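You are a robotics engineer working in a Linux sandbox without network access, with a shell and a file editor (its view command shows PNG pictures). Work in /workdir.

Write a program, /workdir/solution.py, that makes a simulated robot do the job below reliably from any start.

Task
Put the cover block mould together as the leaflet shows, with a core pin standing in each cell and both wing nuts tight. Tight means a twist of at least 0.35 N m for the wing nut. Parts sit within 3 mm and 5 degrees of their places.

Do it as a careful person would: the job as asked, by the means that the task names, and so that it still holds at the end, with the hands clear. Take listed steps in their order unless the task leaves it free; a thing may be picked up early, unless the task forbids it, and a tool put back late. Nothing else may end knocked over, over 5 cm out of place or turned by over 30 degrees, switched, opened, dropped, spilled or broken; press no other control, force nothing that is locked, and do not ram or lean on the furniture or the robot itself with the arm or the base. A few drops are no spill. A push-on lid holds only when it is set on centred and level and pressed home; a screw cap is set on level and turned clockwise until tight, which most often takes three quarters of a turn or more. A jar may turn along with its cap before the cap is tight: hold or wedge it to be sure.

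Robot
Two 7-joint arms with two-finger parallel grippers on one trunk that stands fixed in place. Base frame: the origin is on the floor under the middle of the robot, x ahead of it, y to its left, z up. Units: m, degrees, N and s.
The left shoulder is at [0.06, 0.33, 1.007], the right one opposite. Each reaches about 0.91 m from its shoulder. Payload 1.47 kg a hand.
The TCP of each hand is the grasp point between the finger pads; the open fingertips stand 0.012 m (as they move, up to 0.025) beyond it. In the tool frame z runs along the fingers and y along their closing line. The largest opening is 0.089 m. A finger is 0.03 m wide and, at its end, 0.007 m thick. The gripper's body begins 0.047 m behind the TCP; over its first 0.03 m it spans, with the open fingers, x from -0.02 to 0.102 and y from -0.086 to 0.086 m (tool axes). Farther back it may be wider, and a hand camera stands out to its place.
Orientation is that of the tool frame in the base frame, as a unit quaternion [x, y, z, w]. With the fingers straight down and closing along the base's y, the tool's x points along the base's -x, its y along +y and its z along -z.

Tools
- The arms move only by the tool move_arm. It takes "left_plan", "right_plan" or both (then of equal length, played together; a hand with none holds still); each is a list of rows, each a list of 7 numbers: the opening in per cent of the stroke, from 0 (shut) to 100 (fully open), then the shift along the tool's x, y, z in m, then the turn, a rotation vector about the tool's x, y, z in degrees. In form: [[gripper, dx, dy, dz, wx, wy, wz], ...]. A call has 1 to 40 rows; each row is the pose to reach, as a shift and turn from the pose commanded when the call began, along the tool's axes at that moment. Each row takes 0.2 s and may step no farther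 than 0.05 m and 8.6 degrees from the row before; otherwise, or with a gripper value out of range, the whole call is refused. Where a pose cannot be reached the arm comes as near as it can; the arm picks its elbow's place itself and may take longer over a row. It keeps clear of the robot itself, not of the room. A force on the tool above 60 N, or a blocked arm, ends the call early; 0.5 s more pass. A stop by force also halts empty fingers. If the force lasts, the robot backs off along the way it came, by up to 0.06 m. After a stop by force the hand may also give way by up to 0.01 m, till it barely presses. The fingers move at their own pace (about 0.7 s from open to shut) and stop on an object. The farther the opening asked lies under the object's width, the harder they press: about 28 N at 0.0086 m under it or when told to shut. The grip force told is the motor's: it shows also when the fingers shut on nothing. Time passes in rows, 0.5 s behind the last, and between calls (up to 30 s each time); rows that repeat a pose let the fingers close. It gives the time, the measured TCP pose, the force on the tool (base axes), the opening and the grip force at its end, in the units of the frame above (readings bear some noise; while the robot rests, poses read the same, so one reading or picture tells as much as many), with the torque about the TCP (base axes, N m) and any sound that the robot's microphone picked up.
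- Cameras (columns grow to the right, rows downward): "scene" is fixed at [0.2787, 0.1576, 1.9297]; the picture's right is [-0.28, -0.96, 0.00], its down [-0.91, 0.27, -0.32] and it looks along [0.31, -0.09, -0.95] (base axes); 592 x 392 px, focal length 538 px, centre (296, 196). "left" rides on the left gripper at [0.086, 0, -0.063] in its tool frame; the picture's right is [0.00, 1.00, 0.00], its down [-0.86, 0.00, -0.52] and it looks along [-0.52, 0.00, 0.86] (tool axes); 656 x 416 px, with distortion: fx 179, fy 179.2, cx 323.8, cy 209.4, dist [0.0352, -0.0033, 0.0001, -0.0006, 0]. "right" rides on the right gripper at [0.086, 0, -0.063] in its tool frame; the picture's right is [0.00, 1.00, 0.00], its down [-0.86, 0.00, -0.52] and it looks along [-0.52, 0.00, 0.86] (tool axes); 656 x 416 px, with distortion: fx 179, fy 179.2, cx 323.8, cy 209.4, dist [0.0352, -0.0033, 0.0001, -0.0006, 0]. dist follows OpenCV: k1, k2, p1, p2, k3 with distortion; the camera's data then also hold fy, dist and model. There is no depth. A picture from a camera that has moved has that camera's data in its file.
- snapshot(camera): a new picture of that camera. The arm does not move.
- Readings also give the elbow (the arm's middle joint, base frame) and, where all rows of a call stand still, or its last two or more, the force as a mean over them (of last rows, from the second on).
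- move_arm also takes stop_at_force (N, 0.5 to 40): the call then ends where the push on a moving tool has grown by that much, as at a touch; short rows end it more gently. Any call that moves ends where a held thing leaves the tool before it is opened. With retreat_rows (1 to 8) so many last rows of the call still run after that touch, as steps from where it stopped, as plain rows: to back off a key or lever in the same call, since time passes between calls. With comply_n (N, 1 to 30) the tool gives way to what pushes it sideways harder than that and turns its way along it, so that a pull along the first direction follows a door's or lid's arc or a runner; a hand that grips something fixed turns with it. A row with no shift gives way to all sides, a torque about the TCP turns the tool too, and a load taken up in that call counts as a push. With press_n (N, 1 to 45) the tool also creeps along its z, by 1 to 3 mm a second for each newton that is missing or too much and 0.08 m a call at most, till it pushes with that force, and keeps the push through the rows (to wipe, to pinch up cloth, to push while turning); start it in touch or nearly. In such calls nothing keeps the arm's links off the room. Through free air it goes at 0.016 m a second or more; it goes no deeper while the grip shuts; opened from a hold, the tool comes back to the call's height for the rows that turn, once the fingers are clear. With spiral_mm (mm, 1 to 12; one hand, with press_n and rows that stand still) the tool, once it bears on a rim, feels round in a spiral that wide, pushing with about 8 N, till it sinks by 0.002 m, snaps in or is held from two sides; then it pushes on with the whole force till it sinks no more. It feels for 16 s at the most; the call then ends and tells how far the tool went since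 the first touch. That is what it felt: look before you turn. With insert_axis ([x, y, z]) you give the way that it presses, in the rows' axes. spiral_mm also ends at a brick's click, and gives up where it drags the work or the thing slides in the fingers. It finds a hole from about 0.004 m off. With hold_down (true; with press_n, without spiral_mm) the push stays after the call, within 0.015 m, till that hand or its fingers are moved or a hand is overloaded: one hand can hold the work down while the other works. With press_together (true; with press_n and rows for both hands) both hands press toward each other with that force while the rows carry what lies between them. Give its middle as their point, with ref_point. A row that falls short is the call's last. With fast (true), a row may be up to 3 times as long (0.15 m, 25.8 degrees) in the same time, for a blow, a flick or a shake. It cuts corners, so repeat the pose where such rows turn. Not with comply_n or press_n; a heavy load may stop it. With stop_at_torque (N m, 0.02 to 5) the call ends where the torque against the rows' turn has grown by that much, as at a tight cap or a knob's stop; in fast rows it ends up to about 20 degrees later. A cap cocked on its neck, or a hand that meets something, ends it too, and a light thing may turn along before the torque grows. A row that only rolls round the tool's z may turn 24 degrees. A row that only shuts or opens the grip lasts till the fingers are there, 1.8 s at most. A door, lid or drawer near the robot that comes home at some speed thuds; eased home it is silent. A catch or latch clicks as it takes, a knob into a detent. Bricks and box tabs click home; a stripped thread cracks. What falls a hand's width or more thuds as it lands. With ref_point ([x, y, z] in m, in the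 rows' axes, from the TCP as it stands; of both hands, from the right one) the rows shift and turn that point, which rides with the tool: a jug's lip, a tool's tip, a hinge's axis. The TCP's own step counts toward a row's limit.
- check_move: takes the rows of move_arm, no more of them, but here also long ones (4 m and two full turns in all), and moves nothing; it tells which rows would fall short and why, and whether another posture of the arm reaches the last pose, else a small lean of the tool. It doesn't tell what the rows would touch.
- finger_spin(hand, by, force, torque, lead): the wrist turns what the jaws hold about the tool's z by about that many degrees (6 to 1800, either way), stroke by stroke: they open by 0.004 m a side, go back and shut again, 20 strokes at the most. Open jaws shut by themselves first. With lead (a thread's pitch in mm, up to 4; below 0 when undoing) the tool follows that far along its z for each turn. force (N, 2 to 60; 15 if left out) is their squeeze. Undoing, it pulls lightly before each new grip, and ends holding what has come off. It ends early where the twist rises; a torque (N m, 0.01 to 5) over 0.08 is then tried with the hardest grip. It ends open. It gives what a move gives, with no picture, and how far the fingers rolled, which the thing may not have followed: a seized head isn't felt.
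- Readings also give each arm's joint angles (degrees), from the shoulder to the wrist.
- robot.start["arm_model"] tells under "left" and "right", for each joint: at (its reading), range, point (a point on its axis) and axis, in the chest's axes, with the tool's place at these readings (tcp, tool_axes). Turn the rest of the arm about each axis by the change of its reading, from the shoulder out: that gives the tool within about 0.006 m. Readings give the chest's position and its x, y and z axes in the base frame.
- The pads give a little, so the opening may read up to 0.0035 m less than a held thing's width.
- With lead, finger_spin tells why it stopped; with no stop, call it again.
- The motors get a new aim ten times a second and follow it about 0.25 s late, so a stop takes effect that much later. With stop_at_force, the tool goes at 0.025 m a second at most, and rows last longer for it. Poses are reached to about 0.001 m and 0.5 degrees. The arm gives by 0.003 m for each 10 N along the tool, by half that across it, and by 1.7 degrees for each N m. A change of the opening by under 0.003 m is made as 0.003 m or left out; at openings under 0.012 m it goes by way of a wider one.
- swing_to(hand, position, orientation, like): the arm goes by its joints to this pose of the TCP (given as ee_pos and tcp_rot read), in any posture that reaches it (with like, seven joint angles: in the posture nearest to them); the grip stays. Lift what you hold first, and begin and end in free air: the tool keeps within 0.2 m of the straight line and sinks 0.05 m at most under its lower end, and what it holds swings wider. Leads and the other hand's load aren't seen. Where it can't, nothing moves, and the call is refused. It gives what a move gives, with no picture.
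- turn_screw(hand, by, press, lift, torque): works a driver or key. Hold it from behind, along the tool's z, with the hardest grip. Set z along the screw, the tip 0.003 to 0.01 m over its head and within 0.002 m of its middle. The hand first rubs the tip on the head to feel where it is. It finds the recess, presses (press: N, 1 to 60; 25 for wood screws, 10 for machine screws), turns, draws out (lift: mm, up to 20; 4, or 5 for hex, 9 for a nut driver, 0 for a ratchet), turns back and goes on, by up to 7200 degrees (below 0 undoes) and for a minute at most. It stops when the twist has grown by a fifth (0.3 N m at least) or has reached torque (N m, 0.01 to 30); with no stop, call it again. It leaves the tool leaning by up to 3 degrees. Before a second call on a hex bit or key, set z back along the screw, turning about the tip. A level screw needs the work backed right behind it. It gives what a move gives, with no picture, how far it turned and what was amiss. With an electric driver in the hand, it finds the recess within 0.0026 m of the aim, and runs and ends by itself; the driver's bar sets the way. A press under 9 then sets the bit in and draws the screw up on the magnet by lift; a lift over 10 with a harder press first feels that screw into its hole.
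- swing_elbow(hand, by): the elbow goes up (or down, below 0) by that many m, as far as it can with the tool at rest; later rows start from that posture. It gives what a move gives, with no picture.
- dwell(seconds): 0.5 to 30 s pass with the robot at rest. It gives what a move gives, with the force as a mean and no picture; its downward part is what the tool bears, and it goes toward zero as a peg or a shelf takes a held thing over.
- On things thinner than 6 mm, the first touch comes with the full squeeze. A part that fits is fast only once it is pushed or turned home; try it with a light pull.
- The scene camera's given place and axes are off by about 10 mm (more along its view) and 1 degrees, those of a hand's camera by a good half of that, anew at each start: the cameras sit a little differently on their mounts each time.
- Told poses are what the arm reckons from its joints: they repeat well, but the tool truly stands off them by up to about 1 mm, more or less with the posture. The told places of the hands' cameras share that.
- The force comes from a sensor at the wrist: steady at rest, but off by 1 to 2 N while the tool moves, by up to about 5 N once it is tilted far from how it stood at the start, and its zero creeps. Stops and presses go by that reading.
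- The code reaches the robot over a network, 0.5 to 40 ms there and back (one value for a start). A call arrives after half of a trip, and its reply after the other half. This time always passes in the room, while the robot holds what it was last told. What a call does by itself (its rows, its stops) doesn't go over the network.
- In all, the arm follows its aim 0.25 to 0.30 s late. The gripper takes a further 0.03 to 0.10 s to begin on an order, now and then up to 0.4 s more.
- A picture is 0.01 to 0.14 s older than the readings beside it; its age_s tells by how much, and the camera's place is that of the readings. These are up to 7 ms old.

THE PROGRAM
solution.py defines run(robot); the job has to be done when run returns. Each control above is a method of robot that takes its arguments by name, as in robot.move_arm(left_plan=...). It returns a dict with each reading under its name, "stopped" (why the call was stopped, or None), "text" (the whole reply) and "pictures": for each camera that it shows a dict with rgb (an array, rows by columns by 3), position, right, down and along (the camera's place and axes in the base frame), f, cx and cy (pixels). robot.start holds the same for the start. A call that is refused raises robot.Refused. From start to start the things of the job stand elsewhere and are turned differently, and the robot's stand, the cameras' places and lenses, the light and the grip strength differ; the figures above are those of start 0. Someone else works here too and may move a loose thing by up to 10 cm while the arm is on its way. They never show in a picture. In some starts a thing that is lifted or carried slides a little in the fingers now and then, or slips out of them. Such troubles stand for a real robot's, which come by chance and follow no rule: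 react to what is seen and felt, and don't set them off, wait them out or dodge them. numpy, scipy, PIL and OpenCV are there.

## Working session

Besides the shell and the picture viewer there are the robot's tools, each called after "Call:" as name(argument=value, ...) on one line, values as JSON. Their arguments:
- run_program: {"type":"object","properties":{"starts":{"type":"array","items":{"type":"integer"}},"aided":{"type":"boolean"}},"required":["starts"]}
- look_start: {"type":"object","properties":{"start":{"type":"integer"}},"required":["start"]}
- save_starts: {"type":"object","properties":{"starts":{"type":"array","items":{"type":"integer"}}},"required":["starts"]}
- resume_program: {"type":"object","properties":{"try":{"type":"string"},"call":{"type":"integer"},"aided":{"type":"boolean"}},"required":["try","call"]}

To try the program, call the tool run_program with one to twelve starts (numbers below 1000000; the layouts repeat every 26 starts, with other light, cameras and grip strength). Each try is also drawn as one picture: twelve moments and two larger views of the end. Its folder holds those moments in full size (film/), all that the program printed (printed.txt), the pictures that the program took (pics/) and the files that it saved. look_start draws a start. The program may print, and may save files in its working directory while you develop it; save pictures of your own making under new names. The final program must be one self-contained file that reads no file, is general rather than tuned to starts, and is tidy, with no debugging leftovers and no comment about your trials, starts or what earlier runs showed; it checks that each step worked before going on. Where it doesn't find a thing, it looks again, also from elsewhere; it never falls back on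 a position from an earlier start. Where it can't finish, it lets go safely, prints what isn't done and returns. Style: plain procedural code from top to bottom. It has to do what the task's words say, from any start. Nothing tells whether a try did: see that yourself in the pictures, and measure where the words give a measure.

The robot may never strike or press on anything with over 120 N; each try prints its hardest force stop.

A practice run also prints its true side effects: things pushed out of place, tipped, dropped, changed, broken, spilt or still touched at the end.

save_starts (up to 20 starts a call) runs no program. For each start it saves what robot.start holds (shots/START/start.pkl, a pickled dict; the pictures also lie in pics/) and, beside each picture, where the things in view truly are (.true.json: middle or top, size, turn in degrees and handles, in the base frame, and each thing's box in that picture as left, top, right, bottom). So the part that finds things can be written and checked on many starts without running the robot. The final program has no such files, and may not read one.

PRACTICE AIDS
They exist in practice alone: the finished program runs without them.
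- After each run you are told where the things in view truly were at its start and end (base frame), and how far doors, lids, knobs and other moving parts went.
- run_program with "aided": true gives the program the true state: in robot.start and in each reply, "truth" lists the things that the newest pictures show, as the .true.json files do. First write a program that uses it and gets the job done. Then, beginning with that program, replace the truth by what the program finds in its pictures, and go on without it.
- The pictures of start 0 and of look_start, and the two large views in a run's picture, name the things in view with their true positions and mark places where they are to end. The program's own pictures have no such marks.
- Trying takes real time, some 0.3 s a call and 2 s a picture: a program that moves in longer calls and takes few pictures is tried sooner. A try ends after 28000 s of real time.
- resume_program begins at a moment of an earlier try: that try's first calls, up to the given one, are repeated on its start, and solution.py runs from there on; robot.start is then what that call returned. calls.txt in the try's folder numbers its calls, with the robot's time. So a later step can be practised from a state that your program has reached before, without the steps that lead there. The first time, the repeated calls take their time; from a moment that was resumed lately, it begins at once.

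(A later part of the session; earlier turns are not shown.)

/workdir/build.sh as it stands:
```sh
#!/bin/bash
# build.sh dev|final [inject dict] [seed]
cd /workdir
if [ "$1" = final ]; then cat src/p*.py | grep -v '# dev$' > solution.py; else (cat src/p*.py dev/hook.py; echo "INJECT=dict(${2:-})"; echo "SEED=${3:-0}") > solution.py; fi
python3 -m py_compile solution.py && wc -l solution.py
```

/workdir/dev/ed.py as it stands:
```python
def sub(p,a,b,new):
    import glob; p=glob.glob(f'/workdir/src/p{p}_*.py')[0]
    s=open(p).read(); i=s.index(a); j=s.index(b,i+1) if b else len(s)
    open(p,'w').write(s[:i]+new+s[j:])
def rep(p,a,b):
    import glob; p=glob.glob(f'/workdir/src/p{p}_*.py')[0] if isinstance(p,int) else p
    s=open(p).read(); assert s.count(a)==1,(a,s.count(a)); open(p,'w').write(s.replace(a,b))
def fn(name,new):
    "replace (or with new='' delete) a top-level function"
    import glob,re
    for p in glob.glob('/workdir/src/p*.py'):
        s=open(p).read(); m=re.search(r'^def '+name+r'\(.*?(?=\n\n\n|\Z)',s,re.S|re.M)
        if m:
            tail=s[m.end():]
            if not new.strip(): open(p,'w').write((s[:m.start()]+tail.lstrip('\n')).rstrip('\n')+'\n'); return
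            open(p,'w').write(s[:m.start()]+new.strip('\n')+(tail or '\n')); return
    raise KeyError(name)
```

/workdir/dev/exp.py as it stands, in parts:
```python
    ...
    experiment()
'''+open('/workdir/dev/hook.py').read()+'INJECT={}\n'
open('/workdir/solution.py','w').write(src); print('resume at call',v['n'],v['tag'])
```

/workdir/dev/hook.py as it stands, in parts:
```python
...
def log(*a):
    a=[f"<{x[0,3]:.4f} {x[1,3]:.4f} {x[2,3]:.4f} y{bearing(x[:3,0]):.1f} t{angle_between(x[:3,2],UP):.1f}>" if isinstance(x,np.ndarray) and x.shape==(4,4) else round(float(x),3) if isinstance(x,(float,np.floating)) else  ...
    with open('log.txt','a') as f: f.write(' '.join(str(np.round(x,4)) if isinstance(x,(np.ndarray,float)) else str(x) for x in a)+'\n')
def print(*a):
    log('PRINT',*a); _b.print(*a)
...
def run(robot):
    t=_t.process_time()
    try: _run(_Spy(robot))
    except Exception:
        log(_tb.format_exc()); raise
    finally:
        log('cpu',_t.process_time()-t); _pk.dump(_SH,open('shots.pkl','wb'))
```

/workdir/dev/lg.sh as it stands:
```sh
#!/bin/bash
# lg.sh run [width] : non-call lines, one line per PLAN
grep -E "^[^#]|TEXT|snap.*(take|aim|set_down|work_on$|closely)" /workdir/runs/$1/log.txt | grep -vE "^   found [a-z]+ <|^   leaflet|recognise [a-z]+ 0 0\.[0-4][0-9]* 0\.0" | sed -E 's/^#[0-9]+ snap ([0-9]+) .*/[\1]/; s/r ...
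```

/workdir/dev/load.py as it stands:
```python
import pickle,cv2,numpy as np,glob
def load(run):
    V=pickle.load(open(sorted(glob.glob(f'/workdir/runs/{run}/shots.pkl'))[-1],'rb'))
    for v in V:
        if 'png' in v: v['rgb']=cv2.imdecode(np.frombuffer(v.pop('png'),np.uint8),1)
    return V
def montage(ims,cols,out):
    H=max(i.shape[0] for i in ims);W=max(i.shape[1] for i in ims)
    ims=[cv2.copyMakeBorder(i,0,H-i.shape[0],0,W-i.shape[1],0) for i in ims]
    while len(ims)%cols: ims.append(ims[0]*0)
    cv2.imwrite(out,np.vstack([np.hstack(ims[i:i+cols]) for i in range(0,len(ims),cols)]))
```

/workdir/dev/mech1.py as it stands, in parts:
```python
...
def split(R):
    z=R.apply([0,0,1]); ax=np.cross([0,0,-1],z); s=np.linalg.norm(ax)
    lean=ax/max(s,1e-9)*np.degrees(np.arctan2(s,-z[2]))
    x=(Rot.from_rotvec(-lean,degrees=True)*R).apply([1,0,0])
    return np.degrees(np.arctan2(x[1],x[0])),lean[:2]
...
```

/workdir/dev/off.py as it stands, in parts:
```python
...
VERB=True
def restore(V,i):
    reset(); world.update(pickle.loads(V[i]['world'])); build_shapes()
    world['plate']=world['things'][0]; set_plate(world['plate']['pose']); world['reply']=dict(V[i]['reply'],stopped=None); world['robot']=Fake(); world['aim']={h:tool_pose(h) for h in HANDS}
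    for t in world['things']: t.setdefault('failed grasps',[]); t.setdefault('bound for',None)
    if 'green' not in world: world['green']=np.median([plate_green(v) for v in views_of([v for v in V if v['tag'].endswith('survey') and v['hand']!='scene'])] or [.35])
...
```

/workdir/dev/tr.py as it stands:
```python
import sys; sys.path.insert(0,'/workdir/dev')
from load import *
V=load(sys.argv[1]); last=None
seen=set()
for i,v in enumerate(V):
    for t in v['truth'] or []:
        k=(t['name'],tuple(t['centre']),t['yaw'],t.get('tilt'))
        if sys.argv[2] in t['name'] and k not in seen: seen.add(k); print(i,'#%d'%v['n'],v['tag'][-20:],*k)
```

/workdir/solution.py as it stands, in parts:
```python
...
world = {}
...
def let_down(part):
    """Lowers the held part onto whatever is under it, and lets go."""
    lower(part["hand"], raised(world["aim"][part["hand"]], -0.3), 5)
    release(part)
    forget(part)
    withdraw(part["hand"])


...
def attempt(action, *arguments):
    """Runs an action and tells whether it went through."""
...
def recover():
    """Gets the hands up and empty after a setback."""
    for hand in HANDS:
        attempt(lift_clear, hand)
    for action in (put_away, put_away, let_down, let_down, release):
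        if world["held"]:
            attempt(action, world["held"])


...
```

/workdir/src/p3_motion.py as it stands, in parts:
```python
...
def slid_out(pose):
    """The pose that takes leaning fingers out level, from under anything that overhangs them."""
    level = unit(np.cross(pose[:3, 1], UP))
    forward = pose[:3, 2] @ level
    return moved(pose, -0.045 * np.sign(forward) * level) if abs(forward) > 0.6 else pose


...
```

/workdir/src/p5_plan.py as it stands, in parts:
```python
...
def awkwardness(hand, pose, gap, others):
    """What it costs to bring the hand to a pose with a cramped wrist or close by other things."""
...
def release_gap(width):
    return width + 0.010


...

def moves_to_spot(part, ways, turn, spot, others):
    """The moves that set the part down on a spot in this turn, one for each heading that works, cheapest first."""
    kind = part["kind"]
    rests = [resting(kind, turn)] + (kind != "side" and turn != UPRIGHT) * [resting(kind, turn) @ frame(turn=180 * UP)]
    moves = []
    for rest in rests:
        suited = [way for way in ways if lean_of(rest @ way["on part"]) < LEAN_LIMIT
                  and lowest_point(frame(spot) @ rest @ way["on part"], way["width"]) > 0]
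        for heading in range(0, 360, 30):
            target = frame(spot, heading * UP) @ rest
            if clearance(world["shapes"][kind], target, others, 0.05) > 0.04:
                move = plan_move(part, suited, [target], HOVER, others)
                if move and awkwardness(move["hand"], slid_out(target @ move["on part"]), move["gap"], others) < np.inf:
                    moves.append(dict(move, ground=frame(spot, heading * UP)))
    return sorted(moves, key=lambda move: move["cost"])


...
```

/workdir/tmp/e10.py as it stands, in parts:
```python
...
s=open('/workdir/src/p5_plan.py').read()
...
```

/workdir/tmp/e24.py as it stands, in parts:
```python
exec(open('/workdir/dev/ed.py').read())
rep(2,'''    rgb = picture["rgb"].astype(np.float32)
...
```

```bash
cd /workdir && cat > tmp/e25.py <<'EOF'
exec(open('/workdir/dev/ed.py').read())
rep(5,'''                if move and awkwardness(move["hand"], slid_out(target @ move["on part"]), move["gap"], others) < np.inf:
''','''                if move and can_slide_out(move, others):
''')
rep(5,'''def moves_to_spot(''','''def can_slide_out(move, others):
    end = slid_out(move["target"] @ move["on part"])
    return awkwardness(move["hand"], end, release_gap(move["width"]), others) < np.inf


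def moves_to_spot(''')
EOF
python3 tmp/e25.py; dev/lg.sh 036_start25 420 | head -6 | cut -c1-400; python3 dev/tr.py 036_start25 side; grep -E "^#1(29|3[0-9]) " runs/036_start25/log.txt | cut -c1-240; echo; dev/lg.sh 036_start17 300 | head -12;  python3 dev/tr.py 036_start17 side
```

```text
calibrated .80 1.03 
PLAN side (0, 36, 0, 180) left 47 .04 [-. . 0] False [23] r 0 .94 .95 
 PRINT INJECT side mid work_on/insert/travel 
 PRINT Setback: a side slipped out of the fingers [24] [25] [26] [27] r 0 .11 .21 r 0 .24 .22 found side tumbled .89 found side tumbled .89 
PLAN rescue side ('left', 169, (.0435), ([-., -15., 0])) [28] r 0 .86 1.0 [29] r 0 .12 1.0 [30] [31] [32] [33] r 0 .15 .23 found side bench .87 
PLAN side (0, 36, 0, 180) left 212 .06 [31. -4. 0] ('STOPOVER', True, ([.457, .059, .868])) [34] r 0 .96 1.0 #136 heard: thud F[-.1, .3, -.5] M[-.01, -.01, -.01] gap35 
0 #4 survey mould side (0.557, 0.16, 0.76) 16.0 0
0 #4 survey mould side (0.695, 0.247, 0.76) -6.0 0
24 #87 d_again/look_closely mould side (0.697, 0.073, 0.767) 37.0 90
29 #112 on/dislodge/set_down mould side (0.78, 0.379, 0.806) 100.0 86
30 #120 d_again/look_closely mould side (0.779, 0.379, 0.751) 100.0 90
#129 t243 work_on/take/approach/travel l [0.7627, 0.3577, 0.8554] SW err[-0.   0.1 -0.1] 0.3d sr0.617,36 dj0  F[-0.3, 0.1, -0.1] M[0.0, -0.02, -0.01] gap68.9/0.0 j[4, 53, 0, 58, -24, 68, 46]
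#130 t245 work_on/take/approach/travel l [0.7715, 0.3459, 0.8249] SW err[-0.2  0.3 -0.6] 0.3d sr0.630,110 dj1  F[-0.2, 0.3, 0.3] M[-0.06, 0.0, -0.01] gap68.9/0.1 j[8, 62, 1, 49, -34, 73, 122]
#131 snap 34 left work_on/take/confirm
#132 t246 work_on/take l [0.772, 0.352, 0.8163] n3 g68 err[-0.4  0.3 -0.5] 0.2d sr0.630,110  F[-0.3, 0.3, 0.0] M[-0.03, 0.0, -0.02] gap68.9/0.0 j[7, 63, 1, 50, -34, 72, 122]
#133 t250 work_on/take/lower l [0.775, 0.3777, 0.774] n15 g68 err[-0.4  0.  -0.1] 0.2d sr0.629,110 {'stop_at_force': 8} F[-0.1, 0.2, 0.1] M[-0.03, 0.01, 0.0] gap68.9/0.0 j[5, 66, 0, 50, -34, 67, 123]
#134 t251 work_on/take/set_opening l [0.7754, 0.3777, 0.7741] n1 g0 err[ 0.  0. -0.] 0.3d sr0.629,110  F[1.6, 0.5, 0.2] M[-0.03, 0.08, -0.01] gap43.7/27.6 j[5, 66, 0, 50, -34, 67, 122]
#135 t254 work_on/take/rise l [0.7753, 0.3771, 0.8345] n7 g0 err[-0.1 -0.6  0.4] 0.4d sr0.630,108  F[-0.2, 0.2, -9.3] M[-0.04, 0.04, -0.01] gap43.7/27.7 j[5, 61, 0, 50, -33, 72, 119]
#136 t256 work_on/set_down/travel l [0.7717, 0.3775, 0.9538] SW err[0.5 0.2 3.3] 0.3d sr0.644,103 dj1 TEXT heard: thud  F[-0.1, 0.3, -0.5] M[-0.01, -0.01, -0.01] gap35.3/1.6 j[7, 59, -1, 36, -31, 86, 112]

calibrated .83 1.00 
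PLAN side (0, 36, 0, 180) left 55 .04 [5. -14. 0] False [23] r 0 .94 .99 
 PRINT INJECT side rise work_on/insert/travel 
 PRINT Setback: a side slipped out of the fingers [24] [25] [26] [27] r 0 .23 .11 found side bench .86 
PLAN side (0, 36, 0, 180) left 200 .06 [1. -28. 0] ('STOPOVER', True, ([.436, -.068, .861])) [28] r 0 1.0 1.0 [29] r 0 .97 1.0 ih [2.3 .1 1.3] [. -. 0] 
PLAN side (0, 36, 0, 180) right 124 .04 [-. 53. 0] ('STOPOVER', True, ([.502, -.145, .735])) 
 PRINT Setback: the right hand has no clear way 
PLAN side (0, 36, 0, 180) right 124 .04 [-. 53. 0] ('STOPOVER', True, ([.502, -.145, .735])) 
 PRINT Setback: the right hand has no clear way 
PLAN side (0, 36, 0, 180) right 156 .04 [-. 38. 0] ('STOPOVER', True, ([.502, -.145, .735])) [30] r 0 .90 .78 [31] r 0 .98 .96 ih [3.8 -.1 1.9] [.1 . -.1] 
PLAN side (0, 36, 0, 180) right 26 .04 [-. -. 0] False [32] r 0 .99 .96 [33] r 0 .98 1.0 ih [-.6 . -.2] [. .1 -.1] plate .77 [-.2 .1 0] [. . .06] short .1 
PLAN side (0, -36, 0, 0) left 24 .04 [-. -. 0] False [34] r 0 .98 .99 [35] r 0 .90 1.0 ih [-.2 .1 5.4] [.1 .2 0] plate .93 [-.5 -.6 0] [. . -.01] short -.7 [36] [37] [38] r 0 .92 .87 sits [-. -.3 -.5] [-.3 .1 .1] r 0 .97 .71 sits [.4 .2 -.7] [.4 -. .2] 
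0 #4 survey mould side (0.456, 0.077, 0.755) 41.0 0
0 #4 survey mould side (0.716, 0.437, 0.755) -162.0 0
24 #83 d_again/look_closely mould side (0.723, 0.419, 0.746) -161.0 90
29 #103 work_on/set_down mould side (0.456, -0.068, 0.909) -77.0 90
30 #119 work_on/take/confirm mould side (0.457, -0.069, 0.861) -90.0 90
31 #127 work_on/set_down mould side (0.501, -0.14, 0.804) -90.0 0
32 #137 work_on/take/confirm mould side (0.502, -0.144, 0.755) -90.0 0
33 #145 work_on/insert/aim mould side (0.692, -0.052, 0.798) 94.0 0
34 #157 work_on/take/confirm mould side (0.692, -0.052, 0.771) 94.0 0
35 #167 work_on/insert/aim mould side (0.619, -0.057, 0.793) -86.0 0
36 #179 inspect/look_closely mould side (0.619, -0.057, 0.771) -86.0 0
70 #438 work_on/take/confirm mould side (0.691, -0.053, 0.771) 94.0 0
```

```bash
cd /workdir && python3 --version; cat > tmp/e26.py <<'EOF'
exec(open('/workdir/dev/ed.py').read())
rep(6,'''    """Gets the hands up and empty after a setback."""
''','''    """Gets the hands up and empty after a setback."""
    if world["held"]:
        attempt(set_opening, world["held"]["hand"], 0)
''')
rep('/workdir/dev/hook.py','''    t=_t.process_time()
''','''    t=_t.process_time()
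    import sys; M=sys.monitoring; cov=set(); M.use_tool_id(1,'c')
    M.register_callback(1,M.events.LINE,lambda c,l:(c.co_filename.endswith('solution.py') and cov.add(l),M.DISABLE)[1]); M.set_events(1,M.events.LINE)
''')
rep('/workdir/dev/hook.py','''        log('cpu',''','''        import resource; open('cov.txt','w').write(' '.join(map(str,cov))); log('MB',resource.getrusage(0).ru_maxrss//1024)
        log('cpu',''')
EOF
python3 tmp/e26.py; cat > dev/cov.py <<'EOF'
# cov.py RUNS : lines of the present source (by function and text) that no run executed
import sys,re,ast,glob,os
def keyed(src):
    f=None; out={}
    for n,l in enumerate(src.split('\n'),1):
        m=re.match(r'def (\w+)',l)
        if m: f=m[1]
        out[n]=(f,l.strip())
    return out
done=set()
for r in sys.argv[1:]:
    if os.path.exists(r+'/cov.txt'):
        K=keyed(open(r+'/solution.py').read()); done|={K[int(n)] for n in open(r+'/cov.txt').read().split()}
src=''.join(open(f).read() for f in sorted(glob.glob('/workdir/src/p*.py'))); K=keyed(src)
L=sorted({s.lineno for f in ast.parse(src).body if isinstance(f,ast.FunctionDef) for s in ast.walk(f) if isinstance(s,ast.stmt) and s is not f and not(isinstance(s,ast.Expr) and isinstance(s.value,ast.Constant))})
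from itertools import groupby
for f,g in groupby([K[n] for n in L if K[n] not in done and not K[n][1].endswith('# dev')],lambda k:k[0]):
    g=list(g); print(f,len(g),'|',' ; '.join(k[1][:45] for k in g[:3]))
EOF
cat > tmp/t.py <<'EOF'
exec(open('/workdir/dev/off.py').read()); VERB=False
V=load('036_start19')
for i,v in enumerate(V):
    if v['tag'].endswith(('aim','set_down')):
        restore(V,i); p=world['held']; world['robot'].width=p['width']; world['opening'][p['hand']]=0
        world['robot'].snapshot=lambda camera:{'pictures':{camera:v}}
        t=time.time(); recover(); print(i,p['kind'],world['held'] is None,p['last seen'][:3,3].round(2),round(time.time()-t),end=' | ')
restore(V,i if V[i]['tag'].endswith('aim') else [k for k,v in enumerate(V) if v['tag'].endswith('aim')][0]); p=world['held']; world['robot'].width=p['width']; world['opening'][p['hand']]=0; let_down(p)
EOF
python3 tmp/t.py;  ./build.sh dev "side=.5,divider=.5,block=.5,nut=.5,pin=.35" 10
```

```text
Python 3.13.15
29 side True [0.5  0.04 0.75] 0 | 31 side True [0.5  0.04 0.75] 0 | 36 divider True [0.5  0.04 0.75] 0 | 38 divider True [0.5  0.04 0.75] 0 | 43 block True [0.63 0.28 0.75] 0 | 50 block True [ 0.48 -0.16  0.79] 1 | 61 block True [ 0.5  -0.08  0.75] 0 | 66 nut True [0.63 0.28 0.75] 0 | 68 nut True [0.63 0.28 0.75] 0 | 70 nut True [ 0.61 -0.32  0.75] 0 | 82 nut True [ 0.5  -0.14  0.75] 0 | 84 nut True [ 0.5  -0.08  0.75] 0 | 91 pin True [0.5  0.04 0.75] 0 | 94 pin True [ 0.5  -0.02  0.75] 0 | 101 pin True [0.67 0.27 0.57] 1 | 107 pin True [0.63 0.28 0.75] 0 | 109 pin True [0.51 0.1  0.75] 0 | 1997 solution.py
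```

Call:
run_program(starts=[25,29,30,32,33,34,35,36], aided=true)

```text
start 25: the program ran to its end; ended at 1397 s after 768 calls; force stops 0; side effects: none; picture: runs/037_start25/film.png
truly, at the start (base frame, m): mould side middle [0.557, 0.16, 0.76], turned 16.0 degrees; divider plate middle [0.558, -0.246, 0.777], turned -94.0 degrees; end block middle [0.516, 0.383, 0.765], turned -159.0 degrees; mould side middle [0.695, 0.247, 0.76], turned -6.0 degrees; divider plate middle [0.555, -0.298, 0.777], turned -94.0 degrees; end block middle [0.532, -0.436, 0.765], turned -55.0 degrees; core pin middle [0.658, -0.247, 0.785], turned -94.0 degrees; core pin middle [0.655, -0.298, 0.785], turned -94.0 degrees; core pin middle [0.652, -0.35, 0.785], turned -94.0 degrees; wing nut middle [0.655, 0.333, 0.752], turned 171.0 degrees; wing nut middle [0.423, -0.09, 0.752], turned 121.0 degrees
truly, at the end (base frame, m): mould side middle [0.594, -0.029, 0.777], turned -94.0 degrees; divider plate middle [0.634, -0.002, 0.787], turned -94.0 degrees; end block middle [0.639, 0.076, 0.782], turned -94.0 degrees; mould side middle [0.669, -0.034, 0.777], turned 86.0 degrees; divider plate middle [0.631, -0.061, 0.787], turned -94.0 degrees; end block middle [0.626, -0.138, 0.782], turned 86.0 degrees; core pin middle [0.636, 0.026, 0.783], turned -136.0 degrees; core pin middle [0.632, -0.032, 0.783], turned -4.0 degrees; core pin middle [0.628, -0.089, 0.783], turned -6.0 degrees; wing nut middle [0.639, 0.075, 0.821], turned 116.0 degrees; wing nut middle [0.625, -0.138, 0.821], turned 130.0 degrees
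Setback: a side slipped out of the fingers
Setback: a divider slipped out of the fingers
Setback: a block slipped out of the fingers
Setback: a block slipped out of the fingers
Setback: a nut slipped out of the fingers
Setback: a nut slipped out of the fingers
Setback: a nut slipped out of the fingers
Setback: a nut slipped out of the fingers
Setback: a nut slipped out of the fingers
Setback: a pin slipped out of the fingers
The mould is put together.

start 29: the program ran to its end; ended at 1109 s after 668 calls; force stops 0; side effects: none; picture: runs/037_start29/film.png
truly, at the start (base frame, m): mould side middle [0.639, 0.26, 0.767], turned 179.0 degrees; divider plate middle [0.591, -0.172, 0.782], turned -92.0 degrees; end block middle [0.751, 0.457, 0.772], turned -40.0 degrees; mould side middle [0.729, 0.324, 0.767], turned 2.0 degrees; divider plate middle [0.589, -0.218, 0.782], turned -92.0 degrees; end block middle [0.515, -0.314, 0.772], turned -62.0 degrees; core pin middle [0.691, -0.171, 0.79], turned -92.0 degrees; core pin middle [0.689, -0.218, 0.79], turned -92.0 degrees; core pin middle [0.688, -0.264, 0.79], turned -92.0 degrees; wing nut middle [0.468, 0.288, 0.76], turned 108.0 degrees; wing nut middle [0.811, -0.315, 0.76], turned 130.0 degrees
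truly, at the end (base frame, m): mould side middle [0.624, 0.049, 0.782], turned -92.0 degrees; divider plate middle [0.658, 0.075, 0.792], turned -92.0 degrees; end block middle [0.66, 0.144, 0.787], turned -91.0 degrees; mould side middle [0.691, 0.047, 0.782], turned 88.0 degrees; divider plate middle [0.657, 0.023, 0.792], turned -92.0 degrees; end block middle [0.655, -0.048, 0.787], turned -92.0 degrees; core pin middle [0.659, 0.1, 0.788], turned 101.0 degrees; core pin middle [0.657, 0.048, 0.788], turned -49.0 degrees; core pin middle [0.656, -0.004, 0.788], turned 0.0 degrees; wing nut middle [0.66, 0.144, 0.822], turned -160.0 degrees; wing nut middle [0.655, -0.048, 0.822], turned 64.0 degrees
Setback: a side slipped out of the fingers
Setback: a side is no longer where it was
Setback: a divider slipped out of the fingers
Setback: a block slipped out of the fingers
Setback: a nut slipped out of the fingers
Setback: a pin slipped out of the fingers
Setback: a pin does not sit in its place
The mould is put together.

start 30: the program ran to its end; ended at 1265 s after 732 calls; force stops 0; side effects: none; picture: runs/037_start30/film.png
truly, at the start (base frame, m): mould side middle [0.619, 0.35, 0.758], turned 5.0 degrees; divider plate middle [0.623, -0.095, 0.775], turned -82.0 degrees; end block middle [0.567, 0.497, 0.763], turned -101.0 degrees; mould side middle [0.454, 0.133, 0.758], turned 58.0 degrees; divider plate middle [0.631, -0.147, 0.775], turned -82.0 degrees; end block middle [0.623, -0.367, 0.763], turned -27.0 degrees; core pin middle [0.722, -0.074, 0.783], turned -82.0 degrees; core pin middle [0.729, -0.127, 0.783], turned -82.0 degrees; core pin middle [0.736, -0.18, 0.783], turned -82.0 degrees; wing nut middle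 [0.609, 0.42, 0.75], turned 178.0 degrees; wing nut middle [0.809, 0.12, 0.75], turned 174.0 degrees
truly, at the end (base frame, m): mould side middle [0.69, 0.135, 0.775], turned 98.0 degrees; divider plate middle [0.648, 0.159, 0.786], turned 98.0 degrees; end block middle [0.638, 0.239, 0.78], turned -82.0 degrees; mould side middle [0.614, 0.124, 0.775], turned 98.0 degrees; divider plate middle [0.657, 0.101, 0.786], turned -82.0 degrees; end block middle [0.668, 0.021, 0.78], turned -82.0 degrees; core pin middle [0.644, 0.189, 0.781], turned -111.0 degrees; core pin middle [0.653, 0.13, 0.781], turned 11.0 degrees; core pin middle [0.661, 0.071, 0.781], turned 6.0 degrees; wing nut middle [0.637, 0.238, 0.82], turned 20.0 degrees; wing nut middle [0.668, 0.022, 0.82], turned -178.0 degrees
Setback: a side slipped out of the fingers
Setback: a side is no longer where it was
Setback: a divider slipped out of the fingers
Setback: a divider slipped out of the fingers
Setback: a divider slipped out of the fingers
Setback: a block slipped out of the fingers
Setback: a nut slipped out of the fingers
The mould is put together.

start 32: the program ran to its end; ended at 1040 s after 623 calls; force stops 0; side effects: none; picture: runs/037_start32/film.png
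truly, at the start (base frame, m): mould side middle [0.802, 0.273, 0.761], turned -86.0 degrees; divider plate middle [0.576, -0.015, 0.777], turned -89.0 degrees; end block middle [0.44, 0.164, 0.766], turned 156.0 degrees; mould side middle [0.529, 0.437, 0.761], turned -153.0 degrees; divider plate middle [0.577, -0.066, 0.777], turned -89.0 degrees; end block middle [0.758, -0.004, 0.766], turned -12.0 degrees; core pin middle [0.676, -0.008, 0.785], turned -89.0 degrees; core pin middle [0.677, -0.058, 0.785], turned -89.0 degrees; core pin middle [0.678, -0.109, 0.785], turned -89.0 degrees; wing nut middle [0.709, 0.622, 0.753], turned -8.0 degrees; wing nut middle [0.727, -0.198, 0.753], turned -139.0 degrees
truly, at the end (base frame, m): mould side middle [0.668, 0.206, 0.777], turned 91.0 degrees; divider plate middle [0.631, 0.234, 0.787], turned 90.0 degrees; end block middle [0.629, 0.31, 0.782], turned -89.0 degrees; mould side middle [0.594, 0.205, 0.777], turned -89.0 degrees; divider plate middle [0.633, 0.178, 0.787], turned -89.0 degrees; end block middle [0.634, 0.102, 0.782], turned 91.0 degrees; core pin middle [0.63, 0.263, 0.783], turned -178.0 degrees; core pin middle [0.631, 0.205, 0.783], turned -118.0 degrees; core pin middle [0.633, 0.149, 0.783], turned -134.0 degrees; wing nut middle [0.629, 0.31, 0.82], turned -76.0 degrees; wing nut middle [0.633, 0.101, 0.82], turned -96.0 degrees
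Setback: a divider slipped out of the fingers
Setback: a block slipped out of the fingers
The mould is put together.

start 33: the program ran to its end; ended at 1894 s after 1046 calls; force stops 0; side effects: none; picture: runs/037_start33/film.png
truly, at the start (base frame, m): mould side middle [0.739, 0.18, 0.769], turned -42.0 degrees; divider plate middle [0.613, -0.254, 0.785], turned -91.0 degrees; end block middle [0.7, 0.408, 0.773], turned -6.0 degrees; mould side middle [0.496, -0.063, 0.769], turned -111.0 degrees; divider plate middle [0.612, -0.303, 0.785], turned -91.0 degrees; end block middle [0.812, -0.302, 0.773], turned -76.0 degrees; core pin middle [0.713, -0.25, 0.792], turned -91.0 degrees; core pin middle [0.712, -0.299, 0.792], turned -91.0 degrees; core pin middle [0.712, -0.349, 0.792], turned -91.0 degrees; wing nut middle [0.512, 0.201, 0.761], turned -16.0 degrees; wing nut middle [0.547, -0.449, 0.761], turned -35.0 degrees
truly, at the end (base frame, m): mould side middle [0.711, -0.034, 0.785], turned 89.0 degrees; divider plate middle [0.676, -0.007, 0.794], turned -90.0 degrees; end block middle [0.676, 0.068, 0.79], turned -91.0 degrees; mould side middle [0.639, -0.034, 0.785], turned -91.0 degrees; divider plate middle [0.675, -0.061, 0.794], turned 89.0 degrees; end block middle [0.675, -0.137, 0.79], turned -91.0 degrees; core pin middle [0.675, 0.022, 0.79], turned -80.0 degrees; core pin middle [0.675, -0.034, 0.79], turned 0.0 degrees; core pin middle [0.674, -0.089, 0.79], turned -84.0 degrees; wing nut middle [0.676, 0.068, 0.827], turned 61.0 degrees; wing nut middle [0.674, -0.136, 0.827], turned 101.0 degrees
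Setback: a side slipped out of the fingers
Setback: a divider slipped out of the fingers
Setback: a divider does not sit in its place
Setback: a divider lies out of the fingers' reach
Setback: a divider lies out of the fingers' reach
Setback: a nut slipped out of the fingers
Setback: a nut slipped out of the fingers
Setback: a pin slipped out of the fingers
Setback: a pin slipped out of the fingers
The mould is put together.

start 34: the program ran to its end; ended at 1005 s after 598 calls; force stops 0; side effects: none; picture: runs/037_start34/film.png
truly, at the start (base frame, m): mould side middle [0.652, 0.197, 0.765], turned -7.0 degrees; divider plate middle [0.573, -0.234, 0.782], turned -91.0 degrees; end block middle [0.666, 0.42, 0.77], turned -151.0 degrees; mould side middle [0.692, 0.298, 0.765], turned 9.0 degrees; divider plate middle [0.572, -0.287, 0.782], turned -91.0 degrees; end block middle [0.701, -0.484, 0.77], turned 21.0 degrees; core pin middle [0.673, -0.23, 0.791], turned -91.0 degrees; core pin middle [0.672, -0.282, 0.791], turned -91.0 degrees; core pin middle [0.672, -0.335, 0.791], turned -91.0 degrees; wing nut middle [0.441, 0.361, 0.757], turned 60.0 degrees; wing nut middle [0.756, -0.231, 0.757], turned -111.0 degrees
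truly, at the end (base frame, m): mould side middle [0.598, -0.016, 0.782], turned -91.0 degrees; divider plate middle [0.638, 0.013, 0.793], turned -91.0 degrees; end block middle [0.639, 0.092, 0.787], turned -91.0 degrees; mould side middle [0.675, -0.017, 0.782], turned 89.0 degrees; divider plate middle [0.636, -0.046, 0.793], turned -91.0 degrees; end block middle [0.636, -0.126, 0.787], turned 89.0 degrees; core pin middle [0.638, 0.042, 0.788], turned -2.0 degrees; core pin middle [0.636, -0.017, 0.788], turned 37.0 degrees; core pin middle [0.636, -0.076, 0.788], turned -1.0 degrees; wing nut middle [0.638, 0.092, 0.827], turned 117.0 degrees; wing nut middle [0.635, -0.126, 0.827], turned -23.0 degrees
Setback: a side slipped out of the fingers
Setback: a divider slipped out of the fingers
Setback: a block slipped out of the fingers
Setback: a nut slipped out of the fingers
Setback: a pin slipped out of the fingers
The mould is put together.

start 35: the program ran to its end; ended at 1022 s after 629 calls; force stops 0; side effects: none; picture: runs/037_start35/film.png
truly, at the start (base frame, m): mould side middle [0.524, 0.16, 0.769], turned 4.0 degrees; divider plate middle [0.549, -0.24, 0.784], turned -92.0 degrees; end block middle [0.603, 0.43, 0.773], turned 81.0 degrees; mould side middle [0.668, 0.246, 0.769], turned 11.0 degrees; divider plate middle [0.547, -0.288, 0.784], turned -92.0 degrees; end block middle [0.654, -0.454, 0.773], turned -179.0 degrees; core pin middle [0.649, -0.24, 0.792], turned -92.0 degrees; core pin middle [0.647, -0.288, 0.792], turned -92.0 degrees; core pin middle [0.645, -0.337, 0.792], turned -92.0 degrees; wing nut middle [0.76, 0.134, 0.761], turned -165.0 degrees; wing nut middle [0.719, -0.325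, 0.761], turned -16.0 degrees
truly, at the end (base frame, m): mould side middle [0.583, -0.02, 0.784], turned -92.0 degrees; divider plate middle [0.62, 0.006, 0.794], turned -93.0 degrees; end block middle [0.623, 0.079, 0.789], turned 87.0 degrees; mould side middle [0.654, -0.023, 0.784], turned 88.0 degrees; divider plate middle [0.618, -0.049, 0.794], turned -92.0 degrees; end block middle [0.614, -0.122, 0.789], turned -92.0 degrees; core pin middle [0.621, 0.032, 0.79], turned 0.0 degrees; core pin middle [0.619, -0.022, 0.79], turned 1.0 degrees; core pin middle [0.617, -0.076, 0.79], turned -3.0 degrees; wing nut middle [0.623, 0.078, 0.825], turned -110.0 degrees; wing nut middle [0.614, -0.122, 0.825], turned -59.0 degrees
Setback: a divider slipped out of the fingers
Setback: a block slipped out of the fingers
Setback: a nut slipped out of the fingers
Setback: a pin slipped out of the fingers
The mould is put together.

start 36: the program ran to its end; ended at 958 s after 516 calls; force stops 0; side effects: none; picture: runs/037_start36/film.png
truly, at the start (base frame, m): mould side middle [0.434, 0.147, 0.752], turned -172.0 degrees; divider plate middle [0.629, -0.169, 0.769], turned -86.0 degrees; end block middle [0.553, 0.462, 0.757], turned -68.0 degrees; mould side middle [0.609, 0.339, 0.752], turned 170.0 degrees; divider plate middle [0.632, -0.223, 0.769], turned -86.0 degrees; end block middle [0.492, -0.009, 0.757], turned 41.0 degrees; core pin middle [0.728, -0.155, 0.778], turned -86.0 degrees; core pin middle [0.732, -0.209, 0.778], turned -86.0 degrees; core pin middle [0.735, -0.262, 0.778], turned -86.0 degrees; wing nut middle [0.785, 0.408, 0.744], turned -129.0 degrees; wing nut middle [0.804, -0.031, 0.744], turned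 123.0 degrees
truly, at the end (base frame, m): mould side middle [0.635, 0.05, 0.769], turned -87.0 degrees; divider plate middle [0.682, -0.036, 0.807], turned -88.0 degrees; end block middle [0.553, 0.462, 0.757], turned -68.0 degrees; mould side middle [0.713, 0.055, 0.769], turned 94.0 degrees; divider plate middle [0.676, 0.023, 0.78], turned -86.0 degrees; end block middle [0.492, -0.009, 0.757], turned 41.0 degrees; core pin middle [0.728, -0.155, 0.778], turned -86.0 degrees; core pin middle [0.732, -0.209, 0.778], turned -86.0 degrees; core pin middle [0.735, -0.262, 0.778], turned -86.0 degrees; wing nut middle [0.785, 0.408, 0.744], turned -129.0 degrees; wing nut middle [0.804, -0.031, 0.744], turned 123.0 degrees
Setback: a side slipped out of the fingers
Setback: a divider slipped out of the fingers
Setback: a divider was not gripped
Setback: a divider lies out of the fingers' reach
Setback: a divider lies out of the fingers' reach
Setback: a divider was not gripped
Setback: a divider is no longer where it was
Setback: a divider lies out of the fingers' reach
Setback: a divider was not gripped
Setback: a divider is no longer where it was
Setback: a divider lies out of the fingers' reach
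Setback: a divider lies out of the fingers' reach
Setback: a divider is no longer where it was
Setback: a divider was not gripped
Setback: the dividers could not all be fitted
Not fitted: 1 x divider, 2 x block, 2 x nut, 3 x pin
```

```bash
cd /workdir && ls && wc -l src/*.py && cat build.sh && ls runs | tail -30
```

```text
__pycache__
build.sh
dev
pics
runs
shots
solution.py
src
start0
tmp
  281 src/p1_shapes.py
  544 src/p2_vision.py
  250 src/p3_motion.py
  211 src/p4_survey.py
  259 src/p5_plan.py
  381 src/p6_job.py
 1926 total
#!/bin/bash
# build.sh dev|final [inject dict] [seed]
cd /workdir
if [ "$1" = final ]; then cat src/p*.py | grep -v '# dev$' > solution.py; else (cat src/p*.py dev/hook.py; echo "INJECT=dict(${2:-})"; echo "SEED=${3:-0}") > solution.py; fi
python3 -m py_compile solution.py && wc -l solution.py
033_start15
033_start5
033_start6
034_start5
035_start16
035_start17
035_start18
035_start19
035_start20
035_start21
035_start22
035_start23
035_start24
035_start25
036_start17
036_start19
036_start23
036_start24
036_start25
036_start26
036_start27
036_start28
037_start25
037_start29
037_start30
037_start32
037_start33
037_start34
037_start35
037_start36
```

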